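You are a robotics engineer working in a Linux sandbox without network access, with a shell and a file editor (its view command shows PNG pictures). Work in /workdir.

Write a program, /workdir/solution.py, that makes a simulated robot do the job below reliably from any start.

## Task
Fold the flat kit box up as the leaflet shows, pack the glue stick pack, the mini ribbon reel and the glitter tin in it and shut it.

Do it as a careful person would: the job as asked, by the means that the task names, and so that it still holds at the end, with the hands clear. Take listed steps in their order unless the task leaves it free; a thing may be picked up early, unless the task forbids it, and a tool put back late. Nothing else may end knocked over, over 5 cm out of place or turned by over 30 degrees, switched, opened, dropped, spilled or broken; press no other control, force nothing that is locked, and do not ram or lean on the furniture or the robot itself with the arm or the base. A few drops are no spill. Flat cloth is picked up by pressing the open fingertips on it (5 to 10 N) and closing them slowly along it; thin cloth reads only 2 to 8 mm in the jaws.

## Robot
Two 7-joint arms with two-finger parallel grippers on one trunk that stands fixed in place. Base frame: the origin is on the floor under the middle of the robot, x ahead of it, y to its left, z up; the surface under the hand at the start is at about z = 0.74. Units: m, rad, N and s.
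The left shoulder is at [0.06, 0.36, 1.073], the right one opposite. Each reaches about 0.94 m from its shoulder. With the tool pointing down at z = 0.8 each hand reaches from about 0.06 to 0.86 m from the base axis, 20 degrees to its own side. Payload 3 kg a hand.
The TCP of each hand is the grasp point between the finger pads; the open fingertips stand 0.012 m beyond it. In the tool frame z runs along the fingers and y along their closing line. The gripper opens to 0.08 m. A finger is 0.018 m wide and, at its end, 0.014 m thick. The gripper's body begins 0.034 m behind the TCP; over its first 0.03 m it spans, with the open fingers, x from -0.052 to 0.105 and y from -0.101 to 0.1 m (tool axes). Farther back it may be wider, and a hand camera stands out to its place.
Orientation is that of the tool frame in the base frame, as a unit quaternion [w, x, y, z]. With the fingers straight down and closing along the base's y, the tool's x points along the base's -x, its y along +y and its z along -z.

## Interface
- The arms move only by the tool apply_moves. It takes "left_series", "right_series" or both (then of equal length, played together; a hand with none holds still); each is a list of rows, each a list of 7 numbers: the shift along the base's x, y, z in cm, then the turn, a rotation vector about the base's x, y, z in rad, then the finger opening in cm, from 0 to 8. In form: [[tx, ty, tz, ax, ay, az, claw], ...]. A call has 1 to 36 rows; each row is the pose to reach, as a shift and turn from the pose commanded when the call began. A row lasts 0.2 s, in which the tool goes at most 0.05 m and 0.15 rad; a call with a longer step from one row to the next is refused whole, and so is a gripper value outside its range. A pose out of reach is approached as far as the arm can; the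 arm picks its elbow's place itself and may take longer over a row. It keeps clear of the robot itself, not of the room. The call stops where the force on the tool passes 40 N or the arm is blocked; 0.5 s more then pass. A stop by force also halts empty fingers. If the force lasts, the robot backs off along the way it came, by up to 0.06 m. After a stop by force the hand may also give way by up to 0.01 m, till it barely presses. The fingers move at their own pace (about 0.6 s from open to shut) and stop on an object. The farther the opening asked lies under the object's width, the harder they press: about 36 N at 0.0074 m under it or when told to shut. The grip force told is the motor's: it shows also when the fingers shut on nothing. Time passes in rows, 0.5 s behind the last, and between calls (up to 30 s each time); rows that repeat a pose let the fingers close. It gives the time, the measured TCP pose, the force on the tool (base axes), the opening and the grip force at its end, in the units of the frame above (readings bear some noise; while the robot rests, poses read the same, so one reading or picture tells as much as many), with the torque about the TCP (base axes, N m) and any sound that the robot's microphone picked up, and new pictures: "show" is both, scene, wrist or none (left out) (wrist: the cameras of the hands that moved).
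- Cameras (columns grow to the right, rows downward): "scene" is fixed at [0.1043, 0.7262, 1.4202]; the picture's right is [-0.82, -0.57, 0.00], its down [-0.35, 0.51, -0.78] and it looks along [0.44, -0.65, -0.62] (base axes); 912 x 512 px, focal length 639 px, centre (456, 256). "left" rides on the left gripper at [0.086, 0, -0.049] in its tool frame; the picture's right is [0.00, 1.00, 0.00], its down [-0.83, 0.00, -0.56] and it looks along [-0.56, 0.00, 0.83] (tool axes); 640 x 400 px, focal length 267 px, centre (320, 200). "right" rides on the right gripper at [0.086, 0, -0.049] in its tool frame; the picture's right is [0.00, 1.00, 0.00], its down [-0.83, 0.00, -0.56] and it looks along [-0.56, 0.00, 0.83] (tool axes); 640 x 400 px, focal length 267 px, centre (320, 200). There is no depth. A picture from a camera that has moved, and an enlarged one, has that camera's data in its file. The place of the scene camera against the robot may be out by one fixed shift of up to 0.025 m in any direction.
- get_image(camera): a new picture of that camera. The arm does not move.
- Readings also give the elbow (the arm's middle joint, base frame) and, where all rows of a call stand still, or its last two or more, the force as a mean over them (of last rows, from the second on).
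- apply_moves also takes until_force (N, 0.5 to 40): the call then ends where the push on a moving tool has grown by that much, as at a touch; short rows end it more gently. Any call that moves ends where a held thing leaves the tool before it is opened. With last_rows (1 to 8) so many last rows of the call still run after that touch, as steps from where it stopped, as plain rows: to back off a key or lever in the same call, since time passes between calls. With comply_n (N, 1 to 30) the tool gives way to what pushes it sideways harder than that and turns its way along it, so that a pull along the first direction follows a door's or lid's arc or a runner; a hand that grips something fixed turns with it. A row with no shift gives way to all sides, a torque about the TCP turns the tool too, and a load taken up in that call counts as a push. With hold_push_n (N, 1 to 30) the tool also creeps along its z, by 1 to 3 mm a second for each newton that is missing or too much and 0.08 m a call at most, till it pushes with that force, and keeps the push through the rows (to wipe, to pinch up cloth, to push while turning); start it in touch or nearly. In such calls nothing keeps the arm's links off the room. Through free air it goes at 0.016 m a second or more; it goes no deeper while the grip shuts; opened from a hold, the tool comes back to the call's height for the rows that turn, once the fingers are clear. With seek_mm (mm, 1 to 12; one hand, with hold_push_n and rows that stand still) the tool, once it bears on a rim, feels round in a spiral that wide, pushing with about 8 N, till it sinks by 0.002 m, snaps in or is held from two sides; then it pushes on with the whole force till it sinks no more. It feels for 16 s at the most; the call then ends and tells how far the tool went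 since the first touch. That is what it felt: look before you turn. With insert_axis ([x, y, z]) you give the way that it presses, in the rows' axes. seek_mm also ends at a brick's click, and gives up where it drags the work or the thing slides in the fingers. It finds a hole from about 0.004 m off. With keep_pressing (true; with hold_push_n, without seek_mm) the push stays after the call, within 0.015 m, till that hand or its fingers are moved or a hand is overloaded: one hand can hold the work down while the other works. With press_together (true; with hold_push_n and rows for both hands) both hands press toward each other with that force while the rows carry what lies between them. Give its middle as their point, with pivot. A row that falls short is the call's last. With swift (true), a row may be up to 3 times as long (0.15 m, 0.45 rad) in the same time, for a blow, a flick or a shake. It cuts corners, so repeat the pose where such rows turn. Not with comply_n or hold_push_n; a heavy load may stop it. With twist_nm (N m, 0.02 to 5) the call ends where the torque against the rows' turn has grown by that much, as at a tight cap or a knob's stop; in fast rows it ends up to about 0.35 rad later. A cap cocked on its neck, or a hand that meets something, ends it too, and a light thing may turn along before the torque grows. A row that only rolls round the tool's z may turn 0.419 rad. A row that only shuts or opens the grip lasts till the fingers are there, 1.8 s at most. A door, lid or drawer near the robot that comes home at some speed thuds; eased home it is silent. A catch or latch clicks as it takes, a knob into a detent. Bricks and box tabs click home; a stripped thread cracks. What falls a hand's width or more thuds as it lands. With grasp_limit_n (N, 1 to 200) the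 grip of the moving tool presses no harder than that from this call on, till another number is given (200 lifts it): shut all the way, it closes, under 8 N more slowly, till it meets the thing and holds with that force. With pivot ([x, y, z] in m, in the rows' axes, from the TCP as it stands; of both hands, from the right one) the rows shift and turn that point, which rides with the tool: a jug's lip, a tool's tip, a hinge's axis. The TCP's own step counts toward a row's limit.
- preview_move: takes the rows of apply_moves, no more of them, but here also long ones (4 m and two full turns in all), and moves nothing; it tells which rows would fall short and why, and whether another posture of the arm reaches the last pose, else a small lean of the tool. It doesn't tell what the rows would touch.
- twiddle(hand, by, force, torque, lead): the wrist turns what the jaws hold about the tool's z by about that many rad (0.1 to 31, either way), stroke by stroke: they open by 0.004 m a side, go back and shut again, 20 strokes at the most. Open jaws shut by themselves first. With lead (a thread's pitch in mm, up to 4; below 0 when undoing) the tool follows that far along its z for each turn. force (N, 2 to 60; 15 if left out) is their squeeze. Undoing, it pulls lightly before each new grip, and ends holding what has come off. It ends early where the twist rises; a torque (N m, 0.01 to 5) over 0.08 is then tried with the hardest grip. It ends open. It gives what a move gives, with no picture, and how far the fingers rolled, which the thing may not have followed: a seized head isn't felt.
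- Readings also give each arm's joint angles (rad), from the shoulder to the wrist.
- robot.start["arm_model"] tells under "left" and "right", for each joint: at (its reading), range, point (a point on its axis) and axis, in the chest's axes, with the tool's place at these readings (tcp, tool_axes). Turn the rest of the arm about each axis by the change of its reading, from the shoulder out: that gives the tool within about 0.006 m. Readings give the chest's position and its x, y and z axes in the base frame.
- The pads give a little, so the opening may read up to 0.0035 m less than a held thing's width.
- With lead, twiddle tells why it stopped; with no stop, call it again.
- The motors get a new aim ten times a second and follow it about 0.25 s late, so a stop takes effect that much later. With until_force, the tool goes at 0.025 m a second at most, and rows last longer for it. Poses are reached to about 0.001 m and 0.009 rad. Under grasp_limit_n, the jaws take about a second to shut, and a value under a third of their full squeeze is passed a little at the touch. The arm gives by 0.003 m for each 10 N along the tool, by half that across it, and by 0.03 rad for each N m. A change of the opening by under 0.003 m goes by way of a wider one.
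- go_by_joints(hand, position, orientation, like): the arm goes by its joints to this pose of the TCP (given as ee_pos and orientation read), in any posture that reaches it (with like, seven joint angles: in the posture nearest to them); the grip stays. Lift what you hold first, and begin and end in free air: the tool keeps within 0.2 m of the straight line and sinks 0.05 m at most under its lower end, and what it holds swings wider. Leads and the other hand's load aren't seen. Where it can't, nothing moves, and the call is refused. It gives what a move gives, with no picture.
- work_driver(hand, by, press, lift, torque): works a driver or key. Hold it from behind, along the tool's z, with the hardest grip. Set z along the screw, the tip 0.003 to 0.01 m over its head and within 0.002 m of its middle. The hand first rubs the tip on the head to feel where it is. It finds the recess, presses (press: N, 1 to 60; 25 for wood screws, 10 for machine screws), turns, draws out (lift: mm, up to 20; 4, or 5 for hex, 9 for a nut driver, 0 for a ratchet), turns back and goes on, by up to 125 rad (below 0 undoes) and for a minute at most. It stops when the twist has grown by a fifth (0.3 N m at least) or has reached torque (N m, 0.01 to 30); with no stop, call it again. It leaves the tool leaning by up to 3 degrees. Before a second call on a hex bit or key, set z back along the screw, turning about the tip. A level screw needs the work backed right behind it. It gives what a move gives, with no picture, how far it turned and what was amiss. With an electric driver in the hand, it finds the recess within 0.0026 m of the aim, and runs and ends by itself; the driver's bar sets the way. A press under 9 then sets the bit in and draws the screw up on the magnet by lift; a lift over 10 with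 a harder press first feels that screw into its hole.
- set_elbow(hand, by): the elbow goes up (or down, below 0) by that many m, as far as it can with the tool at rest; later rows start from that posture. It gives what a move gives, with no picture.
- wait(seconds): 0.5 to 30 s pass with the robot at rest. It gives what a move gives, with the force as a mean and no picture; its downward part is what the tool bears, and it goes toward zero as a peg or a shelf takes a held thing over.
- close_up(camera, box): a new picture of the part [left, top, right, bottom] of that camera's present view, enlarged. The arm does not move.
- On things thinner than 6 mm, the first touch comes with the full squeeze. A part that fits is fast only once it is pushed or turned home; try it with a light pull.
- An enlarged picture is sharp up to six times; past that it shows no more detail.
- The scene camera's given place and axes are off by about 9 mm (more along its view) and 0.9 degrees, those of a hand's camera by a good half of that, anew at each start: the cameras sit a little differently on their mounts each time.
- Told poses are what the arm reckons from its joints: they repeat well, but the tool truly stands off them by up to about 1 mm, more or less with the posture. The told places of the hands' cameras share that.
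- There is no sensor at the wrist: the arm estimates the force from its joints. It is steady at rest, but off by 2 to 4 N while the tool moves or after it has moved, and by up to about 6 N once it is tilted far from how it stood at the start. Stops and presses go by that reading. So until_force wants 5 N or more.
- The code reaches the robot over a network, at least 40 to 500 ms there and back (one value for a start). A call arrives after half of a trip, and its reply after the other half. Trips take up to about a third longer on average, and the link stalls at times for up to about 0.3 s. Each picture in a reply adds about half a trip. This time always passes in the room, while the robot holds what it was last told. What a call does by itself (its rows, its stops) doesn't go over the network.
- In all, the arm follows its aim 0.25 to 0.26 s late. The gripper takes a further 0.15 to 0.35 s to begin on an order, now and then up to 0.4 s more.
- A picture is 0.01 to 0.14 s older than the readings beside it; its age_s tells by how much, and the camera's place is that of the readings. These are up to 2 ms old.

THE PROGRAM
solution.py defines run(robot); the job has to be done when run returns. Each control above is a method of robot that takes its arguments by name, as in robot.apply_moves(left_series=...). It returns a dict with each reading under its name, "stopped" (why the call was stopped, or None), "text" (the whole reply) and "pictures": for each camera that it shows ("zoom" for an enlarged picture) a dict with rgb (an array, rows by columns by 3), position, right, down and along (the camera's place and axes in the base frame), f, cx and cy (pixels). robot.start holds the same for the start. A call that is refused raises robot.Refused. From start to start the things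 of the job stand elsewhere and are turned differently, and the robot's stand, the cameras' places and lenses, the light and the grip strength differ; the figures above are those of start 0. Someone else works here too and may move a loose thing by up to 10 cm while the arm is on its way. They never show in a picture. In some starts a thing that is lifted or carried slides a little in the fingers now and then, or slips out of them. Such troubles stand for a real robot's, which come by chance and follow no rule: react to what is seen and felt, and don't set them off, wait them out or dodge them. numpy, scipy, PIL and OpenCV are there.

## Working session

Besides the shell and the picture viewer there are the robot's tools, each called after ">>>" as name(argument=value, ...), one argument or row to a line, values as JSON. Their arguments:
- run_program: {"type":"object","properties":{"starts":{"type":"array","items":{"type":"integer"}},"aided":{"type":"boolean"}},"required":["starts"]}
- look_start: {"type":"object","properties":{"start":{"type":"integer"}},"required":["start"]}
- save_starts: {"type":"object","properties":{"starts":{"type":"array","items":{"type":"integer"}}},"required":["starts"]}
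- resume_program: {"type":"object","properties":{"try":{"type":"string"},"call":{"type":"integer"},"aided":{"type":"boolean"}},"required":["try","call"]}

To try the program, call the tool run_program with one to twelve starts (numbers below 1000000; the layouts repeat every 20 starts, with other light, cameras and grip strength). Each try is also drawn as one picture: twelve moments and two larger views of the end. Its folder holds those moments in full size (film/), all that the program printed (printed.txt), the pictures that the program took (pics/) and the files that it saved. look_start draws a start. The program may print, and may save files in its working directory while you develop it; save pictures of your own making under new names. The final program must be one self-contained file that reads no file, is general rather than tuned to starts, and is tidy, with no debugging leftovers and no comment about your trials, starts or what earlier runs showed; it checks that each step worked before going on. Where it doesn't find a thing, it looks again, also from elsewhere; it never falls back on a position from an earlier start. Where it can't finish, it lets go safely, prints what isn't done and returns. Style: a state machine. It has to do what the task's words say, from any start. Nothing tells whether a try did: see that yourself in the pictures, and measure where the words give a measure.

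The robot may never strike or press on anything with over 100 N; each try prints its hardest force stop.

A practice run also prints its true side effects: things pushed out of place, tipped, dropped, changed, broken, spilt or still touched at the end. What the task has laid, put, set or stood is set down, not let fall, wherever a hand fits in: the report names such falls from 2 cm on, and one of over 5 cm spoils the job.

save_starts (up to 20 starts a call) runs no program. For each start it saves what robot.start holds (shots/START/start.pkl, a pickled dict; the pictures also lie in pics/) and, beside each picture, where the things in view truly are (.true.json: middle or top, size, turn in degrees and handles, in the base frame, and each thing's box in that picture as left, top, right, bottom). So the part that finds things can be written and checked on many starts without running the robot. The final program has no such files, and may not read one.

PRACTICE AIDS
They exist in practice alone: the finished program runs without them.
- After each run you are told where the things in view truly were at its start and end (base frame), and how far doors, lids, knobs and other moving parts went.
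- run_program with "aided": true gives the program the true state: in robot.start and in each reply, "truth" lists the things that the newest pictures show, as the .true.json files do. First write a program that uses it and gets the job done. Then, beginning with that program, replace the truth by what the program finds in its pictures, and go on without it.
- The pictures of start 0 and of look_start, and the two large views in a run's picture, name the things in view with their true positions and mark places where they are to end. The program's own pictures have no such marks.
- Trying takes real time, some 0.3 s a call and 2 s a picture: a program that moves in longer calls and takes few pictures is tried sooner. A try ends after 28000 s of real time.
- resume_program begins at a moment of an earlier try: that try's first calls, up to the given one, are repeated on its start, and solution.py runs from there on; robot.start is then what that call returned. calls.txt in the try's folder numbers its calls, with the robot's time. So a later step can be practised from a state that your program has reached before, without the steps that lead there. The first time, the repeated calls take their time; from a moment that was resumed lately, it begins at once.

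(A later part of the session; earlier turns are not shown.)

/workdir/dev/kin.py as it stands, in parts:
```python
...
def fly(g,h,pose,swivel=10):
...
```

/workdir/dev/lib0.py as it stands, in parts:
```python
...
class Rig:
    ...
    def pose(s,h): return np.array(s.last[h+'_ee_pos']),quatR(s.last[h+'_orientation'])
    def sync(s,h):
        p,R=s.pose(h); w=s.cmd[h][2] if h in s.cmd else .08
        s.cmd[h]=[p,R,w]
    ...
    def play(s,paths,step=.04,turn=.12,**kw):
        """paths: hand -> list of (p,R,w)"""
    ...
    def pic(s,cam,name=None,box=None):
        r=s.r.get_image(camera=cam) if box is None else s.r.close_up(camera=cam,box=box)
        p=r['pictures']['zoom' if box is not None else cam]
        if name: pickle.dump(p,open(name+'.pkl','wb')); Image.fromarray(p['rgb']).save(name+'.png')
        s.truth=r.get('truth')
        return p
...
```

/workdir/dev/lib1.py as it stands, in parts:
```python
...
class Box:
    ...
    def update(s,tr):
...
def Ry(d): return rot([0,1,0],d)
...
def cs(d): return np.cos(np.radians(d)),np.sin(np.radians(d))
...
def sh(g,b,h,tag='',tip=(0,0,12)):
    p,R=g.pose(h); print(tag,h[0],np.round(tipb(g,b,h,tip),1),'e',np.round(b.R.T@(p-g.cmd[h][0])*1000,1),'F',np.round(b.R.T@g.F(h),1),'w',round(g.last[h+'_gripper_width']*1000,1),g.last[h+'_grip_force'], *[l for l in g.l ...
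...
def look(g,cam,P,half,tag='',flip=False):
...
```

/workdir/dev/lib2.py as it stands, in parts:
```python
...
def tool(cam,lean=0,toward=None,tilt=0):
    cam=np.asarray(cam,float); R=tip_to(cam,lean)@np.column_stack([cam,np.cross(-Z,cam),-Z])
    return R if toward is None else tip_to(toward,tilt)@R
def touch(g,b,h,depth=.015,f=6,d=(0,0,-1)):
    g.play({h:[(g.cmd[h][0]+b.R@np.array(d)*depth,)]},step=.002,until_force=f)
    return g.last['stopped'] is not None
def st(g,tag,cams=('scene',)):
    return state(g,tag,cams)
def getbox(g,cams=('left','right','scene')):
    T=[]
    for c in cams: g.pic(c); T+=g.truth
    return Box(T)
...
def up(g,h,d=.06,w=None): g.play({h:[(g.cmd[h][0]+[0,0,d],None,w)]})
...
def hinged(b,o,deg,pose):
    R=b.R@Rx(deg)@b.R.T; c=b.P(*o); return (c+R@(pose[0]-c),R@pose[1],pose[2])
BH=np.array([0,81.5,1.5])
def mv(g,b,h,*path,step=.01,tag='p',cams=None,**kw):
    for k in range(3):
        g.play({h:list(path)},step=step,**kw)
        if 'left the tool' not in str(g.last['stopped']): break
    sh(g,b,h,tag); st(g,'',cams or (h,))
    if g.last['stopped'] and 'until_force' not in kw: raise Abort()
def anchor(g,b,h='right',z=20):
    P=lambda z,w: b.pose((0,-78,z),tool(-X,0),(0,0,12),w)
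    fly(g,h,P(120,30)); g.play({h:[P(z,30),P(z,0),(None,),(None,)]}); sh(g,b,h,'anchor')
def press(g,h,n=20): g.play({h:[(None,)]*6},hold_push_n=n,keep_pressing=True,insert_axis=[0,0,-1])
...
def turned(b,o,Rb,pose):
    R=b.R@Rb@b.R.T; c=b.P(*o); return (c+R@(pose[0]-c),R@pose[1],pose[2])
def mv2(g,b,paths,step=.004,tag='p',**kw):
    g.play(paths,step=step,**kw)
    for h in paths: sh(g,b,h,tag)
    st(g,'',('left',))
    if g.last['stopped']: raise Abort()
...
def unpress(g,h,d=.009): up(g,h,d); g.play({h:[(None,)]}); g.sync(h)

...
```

View /workdir/pics/tmp.png

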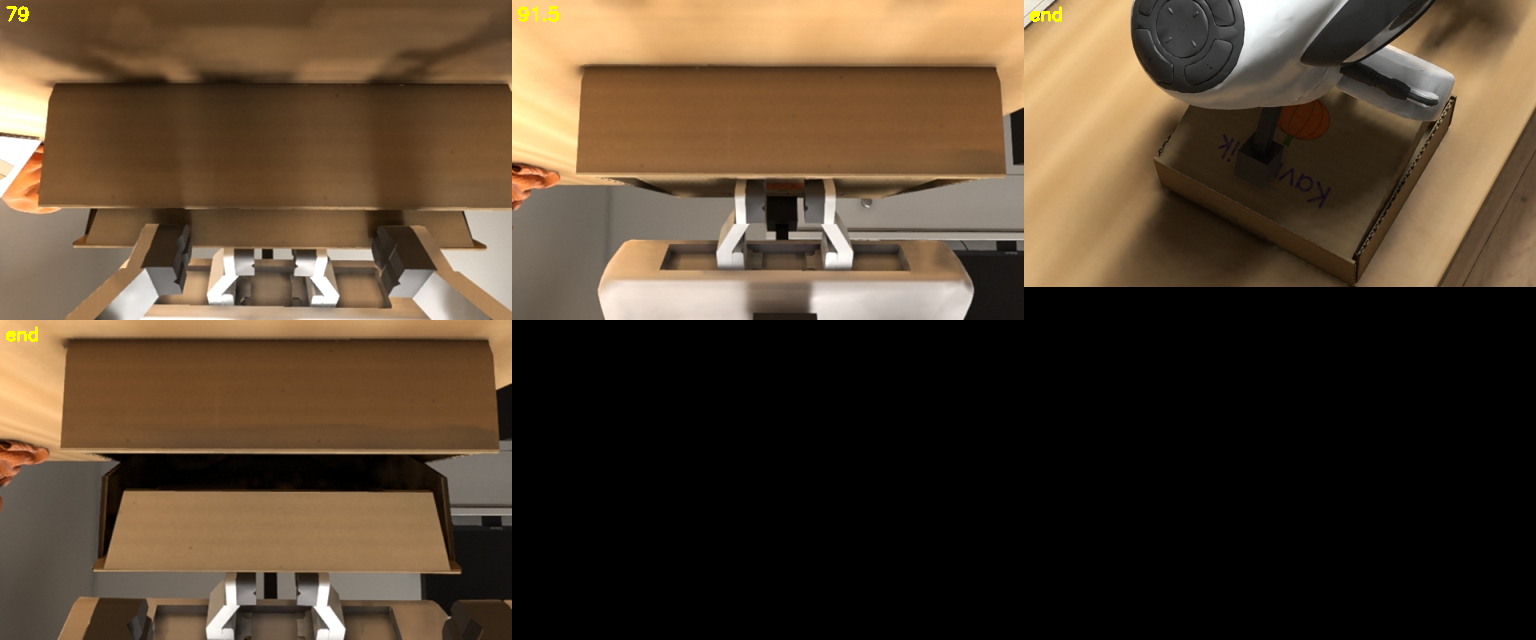

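```bash
cd /workdir; cat >> dev/lib2.py <<'E'

def P0(b): return b.pose((0,-78,20),tool(-X,0),(0,0,12),0)
def backwall(g,b,end=234.5,first=True):
    def P(a,lean,k=20,out=0,ld=0):
        H=BH+45*np.array([0,*cs(a)]); c,s=cs(a+ld); E=H+(end-45+out)*np.array([0,c,s])+1.5*np.array([0,s,-c]); c,s=cs(max(a+ld,90-lean))
        return b.pose(E-k*np.array([0,c,s]),tool(Y,lean),(-8.5,0,12),30)
    fly(g,'left',b.pose((0,end+125,130),tool(Y,30),(-8.5,0,12),30))
    mv(g,b,'right',hinged(b,(0,-83,0),7,P0(b)),(None,),tag='tilted',cams=('left',))
    mv(g,b,'left',P(8,35,out=40),P(8,35,out=3),P(12,35),step=.02)
    mv(g,b,'right',P0(b),cams=('left',))
    mv(g,b,'left',P(15,38),P(20,42),P(25,45),*[P(a,45) for a in range(30,91,10)],P(90,45,ld=10),P(90,45,ld=20),(None,),step=.02,tag='upright')
    mv(g,b,'left',P(90,45,ld=10),*[P(a,45) for a in range(90,49,-10)],P(45,45,out=40),step=.02,tag='rest')
def hook(L,th,psi=90,c=16,gap=0,w=None):
    cc,sn=cs(th); E=np.array([L*cc+1.5*sn,L*sn-1.5*cc]); t=psi-th; ct,s_t=cs(t)
    q=E-c*np.array([s_t,ct])+gap*np.array([ct,-s_t])
    return q[0],q[1],t,w or (3+c*cs(psi)[0])/cs(psi)[1]
def flap(g,b,top=95):
    h='left'; o=np.array([0,279,1.5])
    def W(beta,*a,**k):
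        x,z,t,w=hook(37,*a,**k); R=tool(-X,0,Y,t); sg=np.sign(R[:,1]@Y)
        p,R,_=hinged(b,BH,beta,b.pose(o+x*Y+z*Z,R,(0,sg*w/2,12),w)); return p,R,max(0,w-3)/1000
    fly(g,h,W(64,0,48,-25,6,50))
    mv(g,b,h,*[W(a,0,48,16,6,50) for a in (64,55,45,35,25)],W(25,0,48,16,2,35),W(25,0,48),(None,),step=.02,tag='down')
    mv(g,b,h,*[W(25,a,48+a) for a in (7,14,21,28,35,42)],(None,),(None,),step=.008,tag='pinch')
    mv(g,b,h,*[W(25*(top-a)/(top-42),a) for a in np.linspace(50,top,6)],(None,),step=.012,tag='fold')
    mv(g,b,h,W(0,80),W(1,70),W(1,70,90,16,15,45),(None,)); up(g,h,.09); st(g,'rest',(h,))
def wing(g,b,s,piv,L=38,by=230,roll=38,lean=10):
    h='left'; o=np.array([s*82,by,1.5]); u=s*X; p0=P0(b)
    rl=lambda r,pose: turned(b,(-s*piv,0,0),Ry(-s*r),pose)
    def T(x,z,t,w):
        R=tool(Y,lean,u,t); sg=np.sign(R[:,1]@u)
        return b.pose(o+x*u+z*Z,R,(4,sg*w/2,12),w)
    def W(*a,**k):
        p,R,w=T(*hook(L,*a,**k)); return p,R,max(0,w-.003)
    fly(g,h,rl(roll,W(0,48,-40,6,60)))
    g.play({'right':[rl(r,p0) for r in np.linspace(0,roll,5)]+[(None,)]})
    def both(*a,**k): mv2(g,b,{'left':[rl(r,q) for r,q in a],'right':[rl(r,p0) for r,q in a]},**k)
    mv(g,b,h,rl(roll,W(0,48,16,6,60)),rl(roll,W(0,48,16,2,35)),rl(roll,W(0,48)),(None,),step=.02,tag='down')
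    mv(g,b,h,*[rl(roll,W(a,48+a)) for a in (7,14,21,28,35,42)],(None,),(None,),step=.008,tag='pinch')
    both(*[(max(0,roll*(80-a)/38),W(a)) for a in (50,60,70,80,90,100,108)],step=.012)
    mv(g,b,h,W(95),W(80),T(14,24,0,45),T(32,30,0,60),tag='open')
    flatten(g,b,s,by-10)
def flatten(g,b,s,by=220,zend=4):
    h='left'; o=np.array([s*82,by,0]); u=s*X
    def T(x,z,t=0,w=40):
        R=tool(Y,0,u,t); sg=np.sign(R[:,1]@u)
        return b.pose(o+x*u+z*Z,R,(0,sg*w/2,12),w)
    g.play({h:[T(32,35,0,60)]}); press(g,'right',28)
    mv(g,b,h,T(0,35,0,60),T(-10,33),T(-18,27),T(-24,19),step=.004)
    mv(g,b,h,T(-28,11),T(-30,zend),(None,),step=.004,tag='flat')
    mv(g,b,h,T(-31,15),T(-26,26),T(-15,36),T(0,42),T(10,45),T(10,100),tag='rest'); unpress(g,'right',.016)
    g.play({'right':[P0(b),(None,)]})
def shut(g,b,cam=-X):
    h='left'
    def C(B,Ld,s,t,out=0):
        H=BH+45*np.array([0,*cs(B)]); c,sn=cs(B+Ld); q=H+s*np.array([0,c,sn])+(1.5+out)*np.array([0,sn,-c])
        R=tool(cam,0,Y,t); sg=-np.sign(R[:,1]@Y); outer=t<180-B-Ld
        return b.pose(q,R,(0,sg*(40+(13 if outer else 0)),12),80)
    def K(phi,dy=0,c=9):
        t=phi+np.degrees(np.arctan((c+1.5)/80)); R=tool(cam,0,Y,t); sg=np.sign(R[:,1]@Y)
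        return b.pose(np.array([0,81.5+dy,46.5])+1.5*np.array([0,cs(t)[0],-cs(t)[1]]),R,(0,sg*40,12-c),80)
    g.play({'right':[(None,None,.03),(None,)]}); up(g,'right',.06); b.update(sum([(g.pic(c),g.truth)[1] for c in('left','right','scene')],[]))
    R=tool(-Y,35); P=lambda z: b.pose((0,-79,z),R,(8.5,0,12),70)
    fly(g,'right',P(110)); g.play({'right':[P(54)]}); touch(g,b,'right'); press(g,'right',15); sh(g,b,'right','top',(8.5,0,12))
    fly(g,h,C(45,5,190,55,20))
    mv(g,b,h,C(45,5,140,55,10),C(55,8,140,55),C(70,10,135,55),C(85,15,125,52),C(90,30,110,48),step=.02)
    mv(g,b,h,C(90,40,95,45),C(90,50,80,42),K(32,4),K(27,1),(None,),step=.015,cams=('right',))
    g.play({'right':[(g.cmd['right'][0]+[0,0,.009],),(g.cmd['right'][0]+b.R@[0,-.05,.012],)]}); g.sync('right'); st(g,'free',('right',))
    def Fp(phi,fl,r=29,out=0):
        H=np.array([0,81.5-152.5*cs(phi)[0],46.5+152.5*cs(phi)[1]]); c,sn=cs(phi-fl)
        return b.pose(H+r*np.array([0,-c,sn])+(1.5+out)*np.array([0,sn,c]),tool(-Y,45),(-8.5,0,12),70)
    Q=lambda y,z: b.pose((0,y,z),tool(-Y,45),(-8.5,0,12),70)
    mv(g,b,'right',Q(-125,75),Q(-115,115),Fp(27,45,29,5),step=.02)
    for ph,fl in ((26,60),(24,72),(22,84),(19,94),(17,100)):
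        mv2(g,b,{'right':[Fp(ph,fl),(None,)],h:[K(ph),(None,)]},step=.005); st(g,'',('right',))
    for ph in (14,11):
        mv(g,b,h,K(ph),(None,),step=.003,cams=('right',))
    look(g,'right',b.P(0,-60,50),.12,'in')
    mv(g,b,'right',Q(-90,66),Q(-140,100))
    for ph in (6,2,0,-1.5):
        mv(g,b,h,K(ph),(None,),step=.003,cams=('right',))
    g.play({h:[K(0,5),K(5,8)]}); up(g,h,.08); st(g,'end',('right','left'))
    g.last=g.r.wait(seconds=20); st(g,'waited',('right','left'))
    look(g,'scene',b.P(0,0,40),.2,'end'); look(g,'right',b.P(0,-60,50),.12,'end')
E
cat > dev/p25.py <<'E'
def main(robot):
    g=Rig(robot); b=getbox(g); g.cmd['left'][2]=.058
    anchor(g,b); b=getbox(g); b.c+=[0,.08,0]; g.play({'right':[P0(b),(None,)]},step=.02); b=getbox(g)
    backwall(g,b); b=getbox(g)
    flap(g,b); b=getbox(g)
    wing(g,b,-1,120); b=getbox(g)
    wing(g,b,1,88); b=getbox(g)
    backwall(g,b,197.5)
    shut(g,b)
E
dev/mk dev/p25.py
```

```text
(no output)
```

>>> resume_program(
  try="047_start1",
  call=258,
  aided=true,
)

```text
start 1: the program ran to its end; ended at 523 s after 119 calls; force stops 1, the hardest at 49 N; side effects: kit box front is still touched; kit box lid is still touched; kit box flap is still touched; picture: runs/058_start1/film.png
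truly, at the start (base frame, m): flat kit box middle [0.463, 0.198, 0.741], turned -1.0 degrees; glue stick pack middle [0.617, -0.156, 0.752], turned 163.0 degrees; flat kit box inside top [0.463, 0.2, 0.743], turned -1.0 degrees; mini ribbon reel middle [0.581, -0.303, 0.753], turned 174.0 degrees; glitter tin middle [0.567, -0.217, 0.753], turned 149.0 degrees; box leaflet middle [0.797, 0.219, 0.873], turned -96.0 degrees; order tray middle [0.59, -0.226, 0.746], turned 159.0 degrees; flat kit box right side middle [0.572, 0.197, 0.741], turned to 0.0 degrees (shut 90.0, open 0.0); flat kit box right back ear middle [0.572, 0.301, 0.741], turned to 0.0 degrees (shut 90.0, open 0.0); flat kit box right front ear middle [0.57, 0.091, 0.741], turned to -0.0 degrees (shut 90.0, open 0.0); flat kit box back wall middle [0.464, 0.303, 0.741], turned to -0.0 degrees (shut 90.0, open 0.0); flat kit box front wall middle [0.461, 0.094, 0.741], turned to -0.0 degrees (shut 90.0, open 0.0); flat kit box right lid wing middle [0.564, 0.404, 0.741], turned to 0.0 degrees (shut 90.0, open 0.0); flat kit box wall top middle [0.461, 0.068, 0.741], turned to -0.0 degrees (shut 90.0, open 0.0); flat kit box inner wall middle [0.461, 0.043, 0.741], turned to -0.0 degrees (shut 90.0, open 0.0); purple t-shirt middle [0.832, -0.255, 0.776], its own corners (two of the hem, then the upper outer ends) [[0.832, -0.175, 0.742], [0.843, -0.248, 0.742], [0.74, -0.302, 0.741], [0.915, -0.2, 0.741]], the middle of its top edge [0.819, -0.337, 0.745], 19% lying open
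truly, at the end (base frame, m): flat kit box middle [0.435, 0.175, 0.743], turned 1.0 degrees; glue stick pack middle [0.617, -0.156, 0.752], turned 163.0 degrees; flat kit box inside top [0.435, 0.177, 0.744], turned 1.0 degrees; glitter tin middle [0.567, -0.217, 0.753], turned 149.0 degrees; flat kit box lid flap middle [0.432, 0.429, 0.858], turned to 0.8 degrees (shut 90.0, open 0.0); flat kit box left back ear middle [0.373, 0.254, 0.764], turned to 88.0 degrees (shut 90.0, open 0.0); flat kit box lid middle [0.433, 0.359, 0.795], turned to 39.5 degrees (shut 90.0, open 0.0); flat kit box left side middle [0.349, 0.175, 0.765], turned to 90.4 degrees (shut 90.0, open 0.0); flat kit box right back ear middle [0.495, 0.255, 0.764], turned to 90.1 degrees (shut 90.0, open 0.0); flat kit box right side middle [0.521, 0.177, 0.765], turned to 90.5 degrees (shut 90.0, open 0.0); flat kit box inner wall middle [0.436, 0.102, 0.767], turned to 88.7 degrees (shut 90.0, open 0.0); flat kit box back wall middle [0.434, 0.28, 0.742], turned to 3.3 degrees (shut 90.0, open 0.0); flat kit box wall top middle [0.436, 0.098, 0.789], turned to 90.4 degrees (shut 90.0, open 0.0); flat kit box front wall middle [0.436, 0.094, 0.767], turned to 90.6 degrees (shut 90.0, open 0.0); flat kit box left front ear middle [0.378, 0.097, 0.766], turned to 90.5 degrees (shut 90.0, open 0.0); flat kit box right lid wing middle [0.514, 0.351, 0.809], turned to 91.5 degrees (shut 90.0, open 0.0)
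truly, parts that move: flat kit box right side turns from 90 (shut) to 0 (open) degrees: 0 at the start, 0 to 90.9 on the way, 90.5 at the end; flat kit box right back ear turns from 90 (shut) to 0 (open) degrees: 0 at the start, 0 to 90.9 on the way, 90.1 at the end; flat kit box right front ear turns from 90 (shut) to 0 (open) degrees: -0 at the start, -0 to 89.8 on the way, 89.6 at the end; flat kit box back wall turns from 90 (shut) to 0 (open) degrees: -0 at the start, -1.6 to 90.6 on the way, 3.3 at the end; flat kit box front wall turns from 90 (shut) to 0 (open) degrees: -0 at the start, -0 to 90.6 on the way, 90.6 at the end; flat kit box right lid wing turns from 90 (shut) to 0 (open) degrees: 0 at the start, 0 to 172 on the way, 91.5 at the end; flat kit box wall top turns from 90 (shut) to 0 (open) degrees: -0 at the start, -0 to 93.4 on the way, 90.4 at the end; flat kit box inner wall turns from 90 (shut) to 0 (open) degrees: -0 at the start, -0 to 91.2 on the way, 88.7 at the end
```

```bash
cd /workdir; dev/lg | sed -E 's/^([a-z]* [lr]) \[[^]]*\]/\1/; s/ lb=88//'
```

```text
anchor r e [-0.2 0.5 -0.5] F [-1. -0.4 0.6] w 9.4 39.0
tilted r e [0.1 0.4 0.1] F [-0.9 0.7 1. ] w 9.2 39.2 ## 17 t6 B=-2
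p l e [-0. 0.9 -0.5] F [0.7 1.3 -0.9] w 30.2 0.1 ## 19 t6
p r e [0.4 -0.1 0.3] F [-1.5 -0.1 0. ] w 9.2 38.8 ## 21 t0 Lid=7
upright l e [0.2 -0.2 0.1] F [2.7 0.8 -1.2] w 30.2 0.1 ## 23 t1 B=91 Lid=19 fl=2
rest l e [-0.4 0.1 0.1] F [1.4 -0.3 -2. ] w 30.2 0.1 ## 25 t0 Lid=4 fl=2
down l e [0.5 -0.4 0.2] F [1.6 -0.4 1. ] w 15.3 0.1 ## 32 t0
pinch l e [-0. 0.2 0.3] F [1.3 0.8 -0.4] w 0.0 26.1 ## 34 t0
fold l e [-0. -0.1 -0.1] F [0.7 -2.2 -0.1] w 0.0 27.1 ## 36 t0
p l e [0.1 0.1 -0.2] F [2.1 -0.3 0.6] w 42.1 0.0 ## 38 t0 ## 40 rest t0 Lid=2
down l e [0.5 -0.2 0.1] F [1.6 -0. 0.3] w 15.6 3.4 ## 48 t38 lw=6
pinch l e [0.1 0.2 -0.3] F [0.8 -2.4 0.2] w 3.6 11.6 ## 50 t39 lw=36
p l e [-0.1 0.6 0.4] F [-2. -0.1 1.3] w 3.0 9.1
p r e [0. 0.2 0.4] F [0.7 -0.4 0. ] w 9.2 39.4 ## 52 t0 lw=106
open l e [-0.4 -0.4 0.2] F [0.7 -1.1 0.2] w 60.1 0.0 ## 54 t0 B=3 Lid=2 lw=54
p l e [-1.4 -0.4 1.2] F [-2.6 -1.6 4.3] w 40.7 1.3 ## 58 t0 lw=133
flat l e [0.5 -0.2 2.3] F [0.6 -0. 6.2] w 40.2 0.0 ## 60 t0 lw=172
rest l e [-0.1 0.3 -0.3] F [-1.1 -0.6 -0.6] w 40.3 0.0 ## 62 t0 lw=91
down l e [-0.3 0.4 -0.7] F [-0. -1.4 0.5] w 15.0 4.4 ## 73 t38 rw=3
pinch l e [0.1 -0. -0.3] F [0.8 -0.5 -2.2] w 2.3 38.7 ## 75 t37 rw=41
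p l e [0.5 0.1 -0.4] F [1.2 -0.3 -0.1] w 2.3 39.4
p r e [0.2 0.1 -0.1] F [-1.4 0.9 0.2] w 9.4 39.3 ## 77 t0 rw=107
open l e [-0.3 -0.1 0.3] F [-0. -1.9 0.3] w 59.5 0.1 ## 79 t0 Lid=2 rw=54
p l e [-0.1 -0.4 2.1] F [1.9 -1.5 6.1] w 40.0 1.2 ## 83 t0 lw=91 rw=141
flat l e [-0.5 -0.2 2.6] F [-0.7 -0.4 8.7] w 39.9 0.1 ## 85 t0 lw=91 rw=172
rest l e [0.3 0.7 0.5] F [0.7 -1.1 -0.7] w 39.9 0.1 ## 87 t0 rw=92
tilted r e [0.6 -0.2 0.3] F [-0.6 0.5 -0.9] w 9.2 38.8 ## 97 t7 Lid=2 lw=91
p l e [0.2 1.8 0.3] F [1.6 4.8 1. ] w 29.9 0.1 ## 99 t4 Lid=6 lw=91 rw=92 fl=6
p r e [0.7 -0.8 0.4] F [0.4 -1.9 -0.8] w 9.2 39.0 ## 101 t0 Lid=6 lw=91 rw=92 fl=4
upright l e [-0.4 0.2 0. ] F [-0.2 1.6 0.2] w 30.0 0.1 ## 103 t0 B=91 Lid=20 lw=91 rw=92
rest l e [0. -0.2 0.3] F [1.4 -0.8 -1. ] w 29.9 0.0 ## 105 t0 Lid=6 lw=91 rw=92
top r F [-2.9 -0.6 15.1] w 70.2 0.1
NOTE ['stopped in row 15 (left hand): the force on the tool passed its limit at 49 N (the readings are from after the stop); the commanded pose is now the measured one']
p l F [3.8 5.2 3.1] w 80.0 0.5 ## 119 t1 B=3 Lid=40 rw=92
ABORT
377 523.3 s get_image
```

```bash
cd /workdir; ls dev; cat dev/lib0.py; cat dev/lib1.py
```

```text
kin.py
last
layout.py
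lg
lib0.py
lib1.py
lib2.py
mk
ortho.py
ov.py
p1.py
p10.py
p11.py
p12.py
p13.py
p14.py
p15.py
p16.py
p17.py
p18.py
p19.py
p2.py
p20.py
p21.py
p22.py
p23.py
p24.py
p25.py
p3.py
p4.py
p5.py
p6.py
p7.py
p8.py
p9.py
pv
t1.py
t2.py
import numpy as np, pickle, cv2
from PIL import Image
from scipy.spatial.transform import Rotation as Rot
np.set_printoptions(precision=4,suppress=True,linewidth=200)
def unit(v):
    v=np.asarray(v,float); return v/np.linalg.norm(v)
def quatR(q): return Rot.from_quat([q[1],q[2],q[3],q[0]]).as_matrix()
def rot(axis,deg): return Rot.from_rotvec(unit(axis)*np.radians(deg)).as_matrix()
DOWN=np.diag([-1.,1,-1])
def frame(z,y):
    z=unit(z); y=np.asarray(y,float); y=unit(y-z*(y@z)); return np.column_stack([np.cross(y,z),y,z])
STRICT=True
class Abort(Exception): pass
CALL=[0]
class Count:
    def __init__(s,r): s._r=r
    def __getattr__(s,n):
        v=getattr(s._r,n)
        if n in('start','Refused'): return v
        def f(*a,**k):
            CALL[0]+=1; return v(*a,**k)
        return f
def run(robot):
    try: main(Count(robot))
    except Abort: print('ABORT')
class Rig:
    def __init__(s,robot):
        s.r=robot; s.last=robot.start; s.cmd={}
        for h in('left','right'):
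            s.sync(h); s.cmd[h][2]=s.last[h+'_gripper_width']*(s.last[h+'_grip_force']<5)
    def pose(s,h): return np.array(s.last[h+'_ee_pos']),quatR(s.last[h+'_orientation'])
    def sync(s,h):
        p,R=s.pose(h); w=s.cmd[h][2] if h in s.cmd else .08
        s.cmd[h]=[p,R,w]
    def F(s,h): return np.array(s.last[h+'_contact_force'])
    def play(s,paths,step=.04,turn=.12,**kw):
        """paths: hand -> list of (p,R,w)"""
        n=max(len(v) for v in paths.values())
        cur={h:list(s.cmd[h]) for h in paths}; seq={h:[] for h in paths}
        for i in range(n):
            tg={}; k=1
            for h,v in paths.items():
                t=v[min(i,len(v)-1)]; t=[cur[h][j] if j>=len(t) or t[j] is None else t[j] for j in range(3)]
                t[0]=np.asarray(t[0],float)
                rv=Rot.from_matrix(t[1]@cur[h][1].T).as_rotvec(); tg[h]=(t,rv)
                k=max(k,int(np.ceil(np.linalg.norm(t[0]-cur[h][0])/step-1e-6)),int(np.ceil(np.linalg.norm(rv)/turn-1e-6)))
            for h,(t,rv) in tg.items():
                for j in range(1,k+1):
                    a=j/k; seq[h].append((cur[h][0]+a*(t[0]-cur[h][0]),Rot.from_rotvec(a*rv).as_matrix()@cur[h][1],cur[h][2]+a*(t[2]-cur[h][2])))
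                cur[h]=t
        N=len(next(iter(seq.values())))
        i=0
        while i<N:
            m=min(36,N-i)
            for h in seq:
                for j in range(m):
                    if np.linalg.norm(Rot.from_matrix(seq[h][i+j][1]@s.cmd[h][1].T).as_rotvec())>2.9: m=j;break
            a={}
            for h in seq:
                p0,R0,_=s.cmd[h]
                a[h+'_series']=[[*map(float,(p-p0)*100),*map(float,Rot.from_matrix(R@R0.T).as_rotvec()),float(min(8,max(0,w*100)))] for p,R,w in seq[h][i:i+m]]
            k2=dict(kw)
            if i+m<N: k2.pop('show',None)
            s.last=s.r.apply_moves(**a,**k2)
            for h in seq: s.cmd[h]=list(seq[h][i+m-1])
            notes=[l for l in s.last['text'].split('\n') if not l.startswith(('time','left_','right_','chest','left joints allow','right joints allow','stops so far'))]
            s.notes=notes
            if notes and 'changed by as much' not in notes[0]: print('NOTE',[n[:220] for n in notes])
            if 'left the tool' in str(s.last['stopped']):
                import re
                row=int(re.search(r'stopped in row (\d+)',s.last['text']).group(1))
                for h in seq: s.sync(h)
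                i+=max(1,row-1) if i+max(1,row-1)<N else N-1-i; s.last['stopped']=None; continue
            short=any('short' in n for n in notes)
            if s.last['stopped'] or short or 'hold_push_n' in kw or 'comply_n' in kw:
                for h in seq: s.sync(h)
                if short and STRICT: raise Abort()
                if s.last['stopped'] or short: break
            i+=m
        return s.last
    def go(s,h,p=None,R=None,w=None,**kw): return s.play({h:[(p,R,w)]},**kw)
    def show(s,tag=''):
        o=tag
        for h in('left','right'):
            p,R=s.pose(h)
            o+=f" | {h[0]} p{p} e{np.round((p-s.cmd[h][0])*1000,1)} F{s.F(h)} w{s.last[h+'_gripper_width']}"
        print(o)
    def joints(s):
        print([s.last[h+'_joint angles'] for h in('left','right')])
    def pic(s,cam,name=None,box=None):
        r=s.r.get_image(camera=cam) if box is None else s.r.close_up(camera=cam,box=box)
        p=r['pictures']['zoom' if box is not None else cam]
        if name: pickle.dump(p,open(name+'.pkl','wb')); Image.fromarray(p['rgb']).save(name+'.png')
        s.truth=r.get('truth')
        return p
CAM=np.array([.086,0,-.049]); CALONG=unit([-.56,0,.83])
def cam_pose(pos,along,right):
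    along=unit(along); right=np.asarray(right,float); right=unit(right-along*(right@along)); down=np.cross(along,right)
    T=np.column_stack([[0,1,0],np.cross(CALONG,[0,1,0]),CALONG])
    R=np.column_stack([right,down,along])@T.T
    return np.asarray(pos)-R@CAM,R
TZ=.74
PIV={'left side':(-86.5,0),'right side':(86.5,0),'front wall':(0,-81.5),'back wall':(0,81.5)}
def tmap(tr): return {t['name'].replace('flat kit box','').strip():t for t in tr}
class Box:
    def __init__(s,tr): s.update(tr)
    def update(s,tr):
        T=tmap(tr)
        if '' not in T: print('box not seen'); return
        c=np.array(T['']['centre']); yaw=np.radians(T['']['yaw'])
        A=[(0,0)];Bp=[c[:2]]
        for n,q in PIV.items():
            if n in T: A.append(q); Bp.append(T[n]['pivot'][:2])
        for n,q in {'lid':(0,126.5),'lid flap':(0,279),'wall top':(0,-126.5),'inner wall':(0,-133.5)}.items():
            par={'lid':['back wall'],'lid flap':['back wall','lid'],'wall top':['front wall'],'inner wall':['front wall','wall top']}[n]
            if n in T and all(k in T and abs(T[k]['now'])<1 for k in par): A.append(q); Bp.append(T[n]['pivot'][:2])
        A=np.array(A)/1000;Bp=np.array(Bp)
        if len(A)>2:
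            a=A-A.mean(0);b=Bp-Bp.mean(0); y2=np.arctan2((a[:,0]*b[:,1]-a[:,1]*b[:,0]).sum(),(a*b).sum())
            yaw=np.clip(y2,yaw-.0087,yaw+.0087)
        s.yaw=yaw; s.R=rot([0,0,1],np.degrees(yaw)); s.c=np.r_[Bp.mean(0)-s.R[:2,:2]@A.mean(0),TZ]
    def P(s,x,y,z): return s.c+s.R@np.array([x,y,z])/1000
    def inv(s,p): return s.R.T@(np.asarray(p)-s.c)*1000
    def pose(s,pt,Rb,tip=(0,0,12),w=None):
        R=s.R@Rb; return (s.P(*pt)-R@np.array(tip)/1000,R,None if w is None else w/1000)
SH={'left side':'L','right side':'R','left front ear':'lf','right front ear':'rf','left back ear':'lb','right back ear':'rb','front wall':'F','wall top':'T','inner wall':'I','back wall':'B','lid':'Lid','left lid wing':'lw','right lid wing':'rw','lid flap':'fl'}
def state(g,tag='',cams=('scene',),name=None):
    T={}
    for c in cams:
        g.pic(c,name); T.update(tmap(g.truth))
    g.T=T
    b=T.get('',{})
    print('##',CALL[0],tag,'t%s'%b.get('tilt'),' '.join(f"{v}={T[k]['now']:.0f}" for k,v in SH.items() if k in T))
    return T
def Rx(d): return rot([1,0,0],d)
def Ry(d): return rot([0,1,0],d)
def Rz(d): return rot([0,0,1],d)
def cs(d): return np.cos(np.radians(d)),np.sin(np.radians(d))
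_log=open('log.txt','a')
NC=[0]
def print(*a):
    _log.write(' '.join(str(x) for x in a)+'\n'); _log.flush()
def tipb(g,b,h,tip=(0,0,12)):
    p,R=g.pose(h); return b.inv(p+R@np.array(tip)/1000)
def sh(g,b,h,tag='',tip=(0,0,12)):
    p,R=g.pose(h); print(tag,h[0],np.round(tipb(g,b,h,tip),1),'e',np.round(b.R.T@(p-g.cmd[h][0])*1000,1),'F',np.round(b.R.T@g.F(h),1),'w',round(g.last[h+'_gripper_width']*1000,1),g.last[h+'_grip_force'], *[l for l in g.last['text'].split('\n') if 'sound' in l or 'hear' in l])
def touch(g,b,h,depth=.015,f=6):
    g.go(h,g.cmd[h][0]-[0,0,depth],until_force=f)
def hold(g,b,h,pt,Rb,press=.003,tip=(0,0,12),w=0):
    x,y,z=pt
    g.play({h:[b.pose((x,y,z+15),Rb,tip,w)]}); touch(g,b,h,.025)
    g.go(h,g.cmd[h][0]-[0,0,press]); sh(g,b,h,'hold',tip)
def proj(pic,P):
    d=np.asarray(P,float)-pic['position']; z=d@pic['along']
    return np.stack([pic['cx']+pic['f']*(d@pic['right'])/z,pic['cy']+pic['f']*(d@pic['down'])/z],-1)
_sheet=[]
def look(g,cam,P,half,tag='',flip=False):
    if cam=='scene': pic=g.pic('scene')
    else:
        p,R=g.pose(cam); pic=dict(position=p+R@CAM,along=R@CALONG,right=R[:,1],down=R@np.cross(CALONG,[0,1,0]),f=267,cx=320,cy=200)
    u=proj(pic,P); k=half*pic['f']/np.linalg.norm(P-pic['position'])
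    W,H=2*pic['cx'],2*pic['cy']
    bx=[max(0,u[0]-k),max(0,u[1]-k*H/W),min(W,u[0]+k),min(H,u[1]+k*H/W)]
    im=g.pic(cam,None,[int(v) for v in bx])['rgb']
    im=cv2.resize(im[::-1,::-1].copy() if flip else im,(512,int(512*H/W) if cam=='scene' else 320),interpolation=cv2.INTER_AREA)
    im=np.vstack([im,np.zeros((320-im.shape[0],512,3),np.uint8)]); cv2.putText(im,str(tag),(5,20),0,.6,(255,255,0),2)
    _sheet.append(im); L=_sheet+[im*0]*(-len(_sheet)%3)
    Image.fromarray(np.vstack([np.hstack(L[i:i+3]) for i in range(0,len(L),3)])).save('sheet.png')
    T=tmap(g.truth); g.T=T; b=T.get('',{})
    print('##',CALL[0],tag,'t%s'%b.get('tilt'),' '.join(f"{v}={T[k]['now']:.0f}" for k,v in SH.items() if k in T))
def hold(g,b,h,pt,Rb,f=20,tip=(0,0,12),w=0,n=6):
    x,y,z=pt
    g.play({h:[b.pose((x,y,z+10),Rb,tip,w)]}); touch(g,b,h,.025)
    g.play({h:[(None,)]*n},hold_push_n=f,keep_pressing=True,insert_axis=[0,0,-1]); sh(g,b,h,'hold',tip)
```

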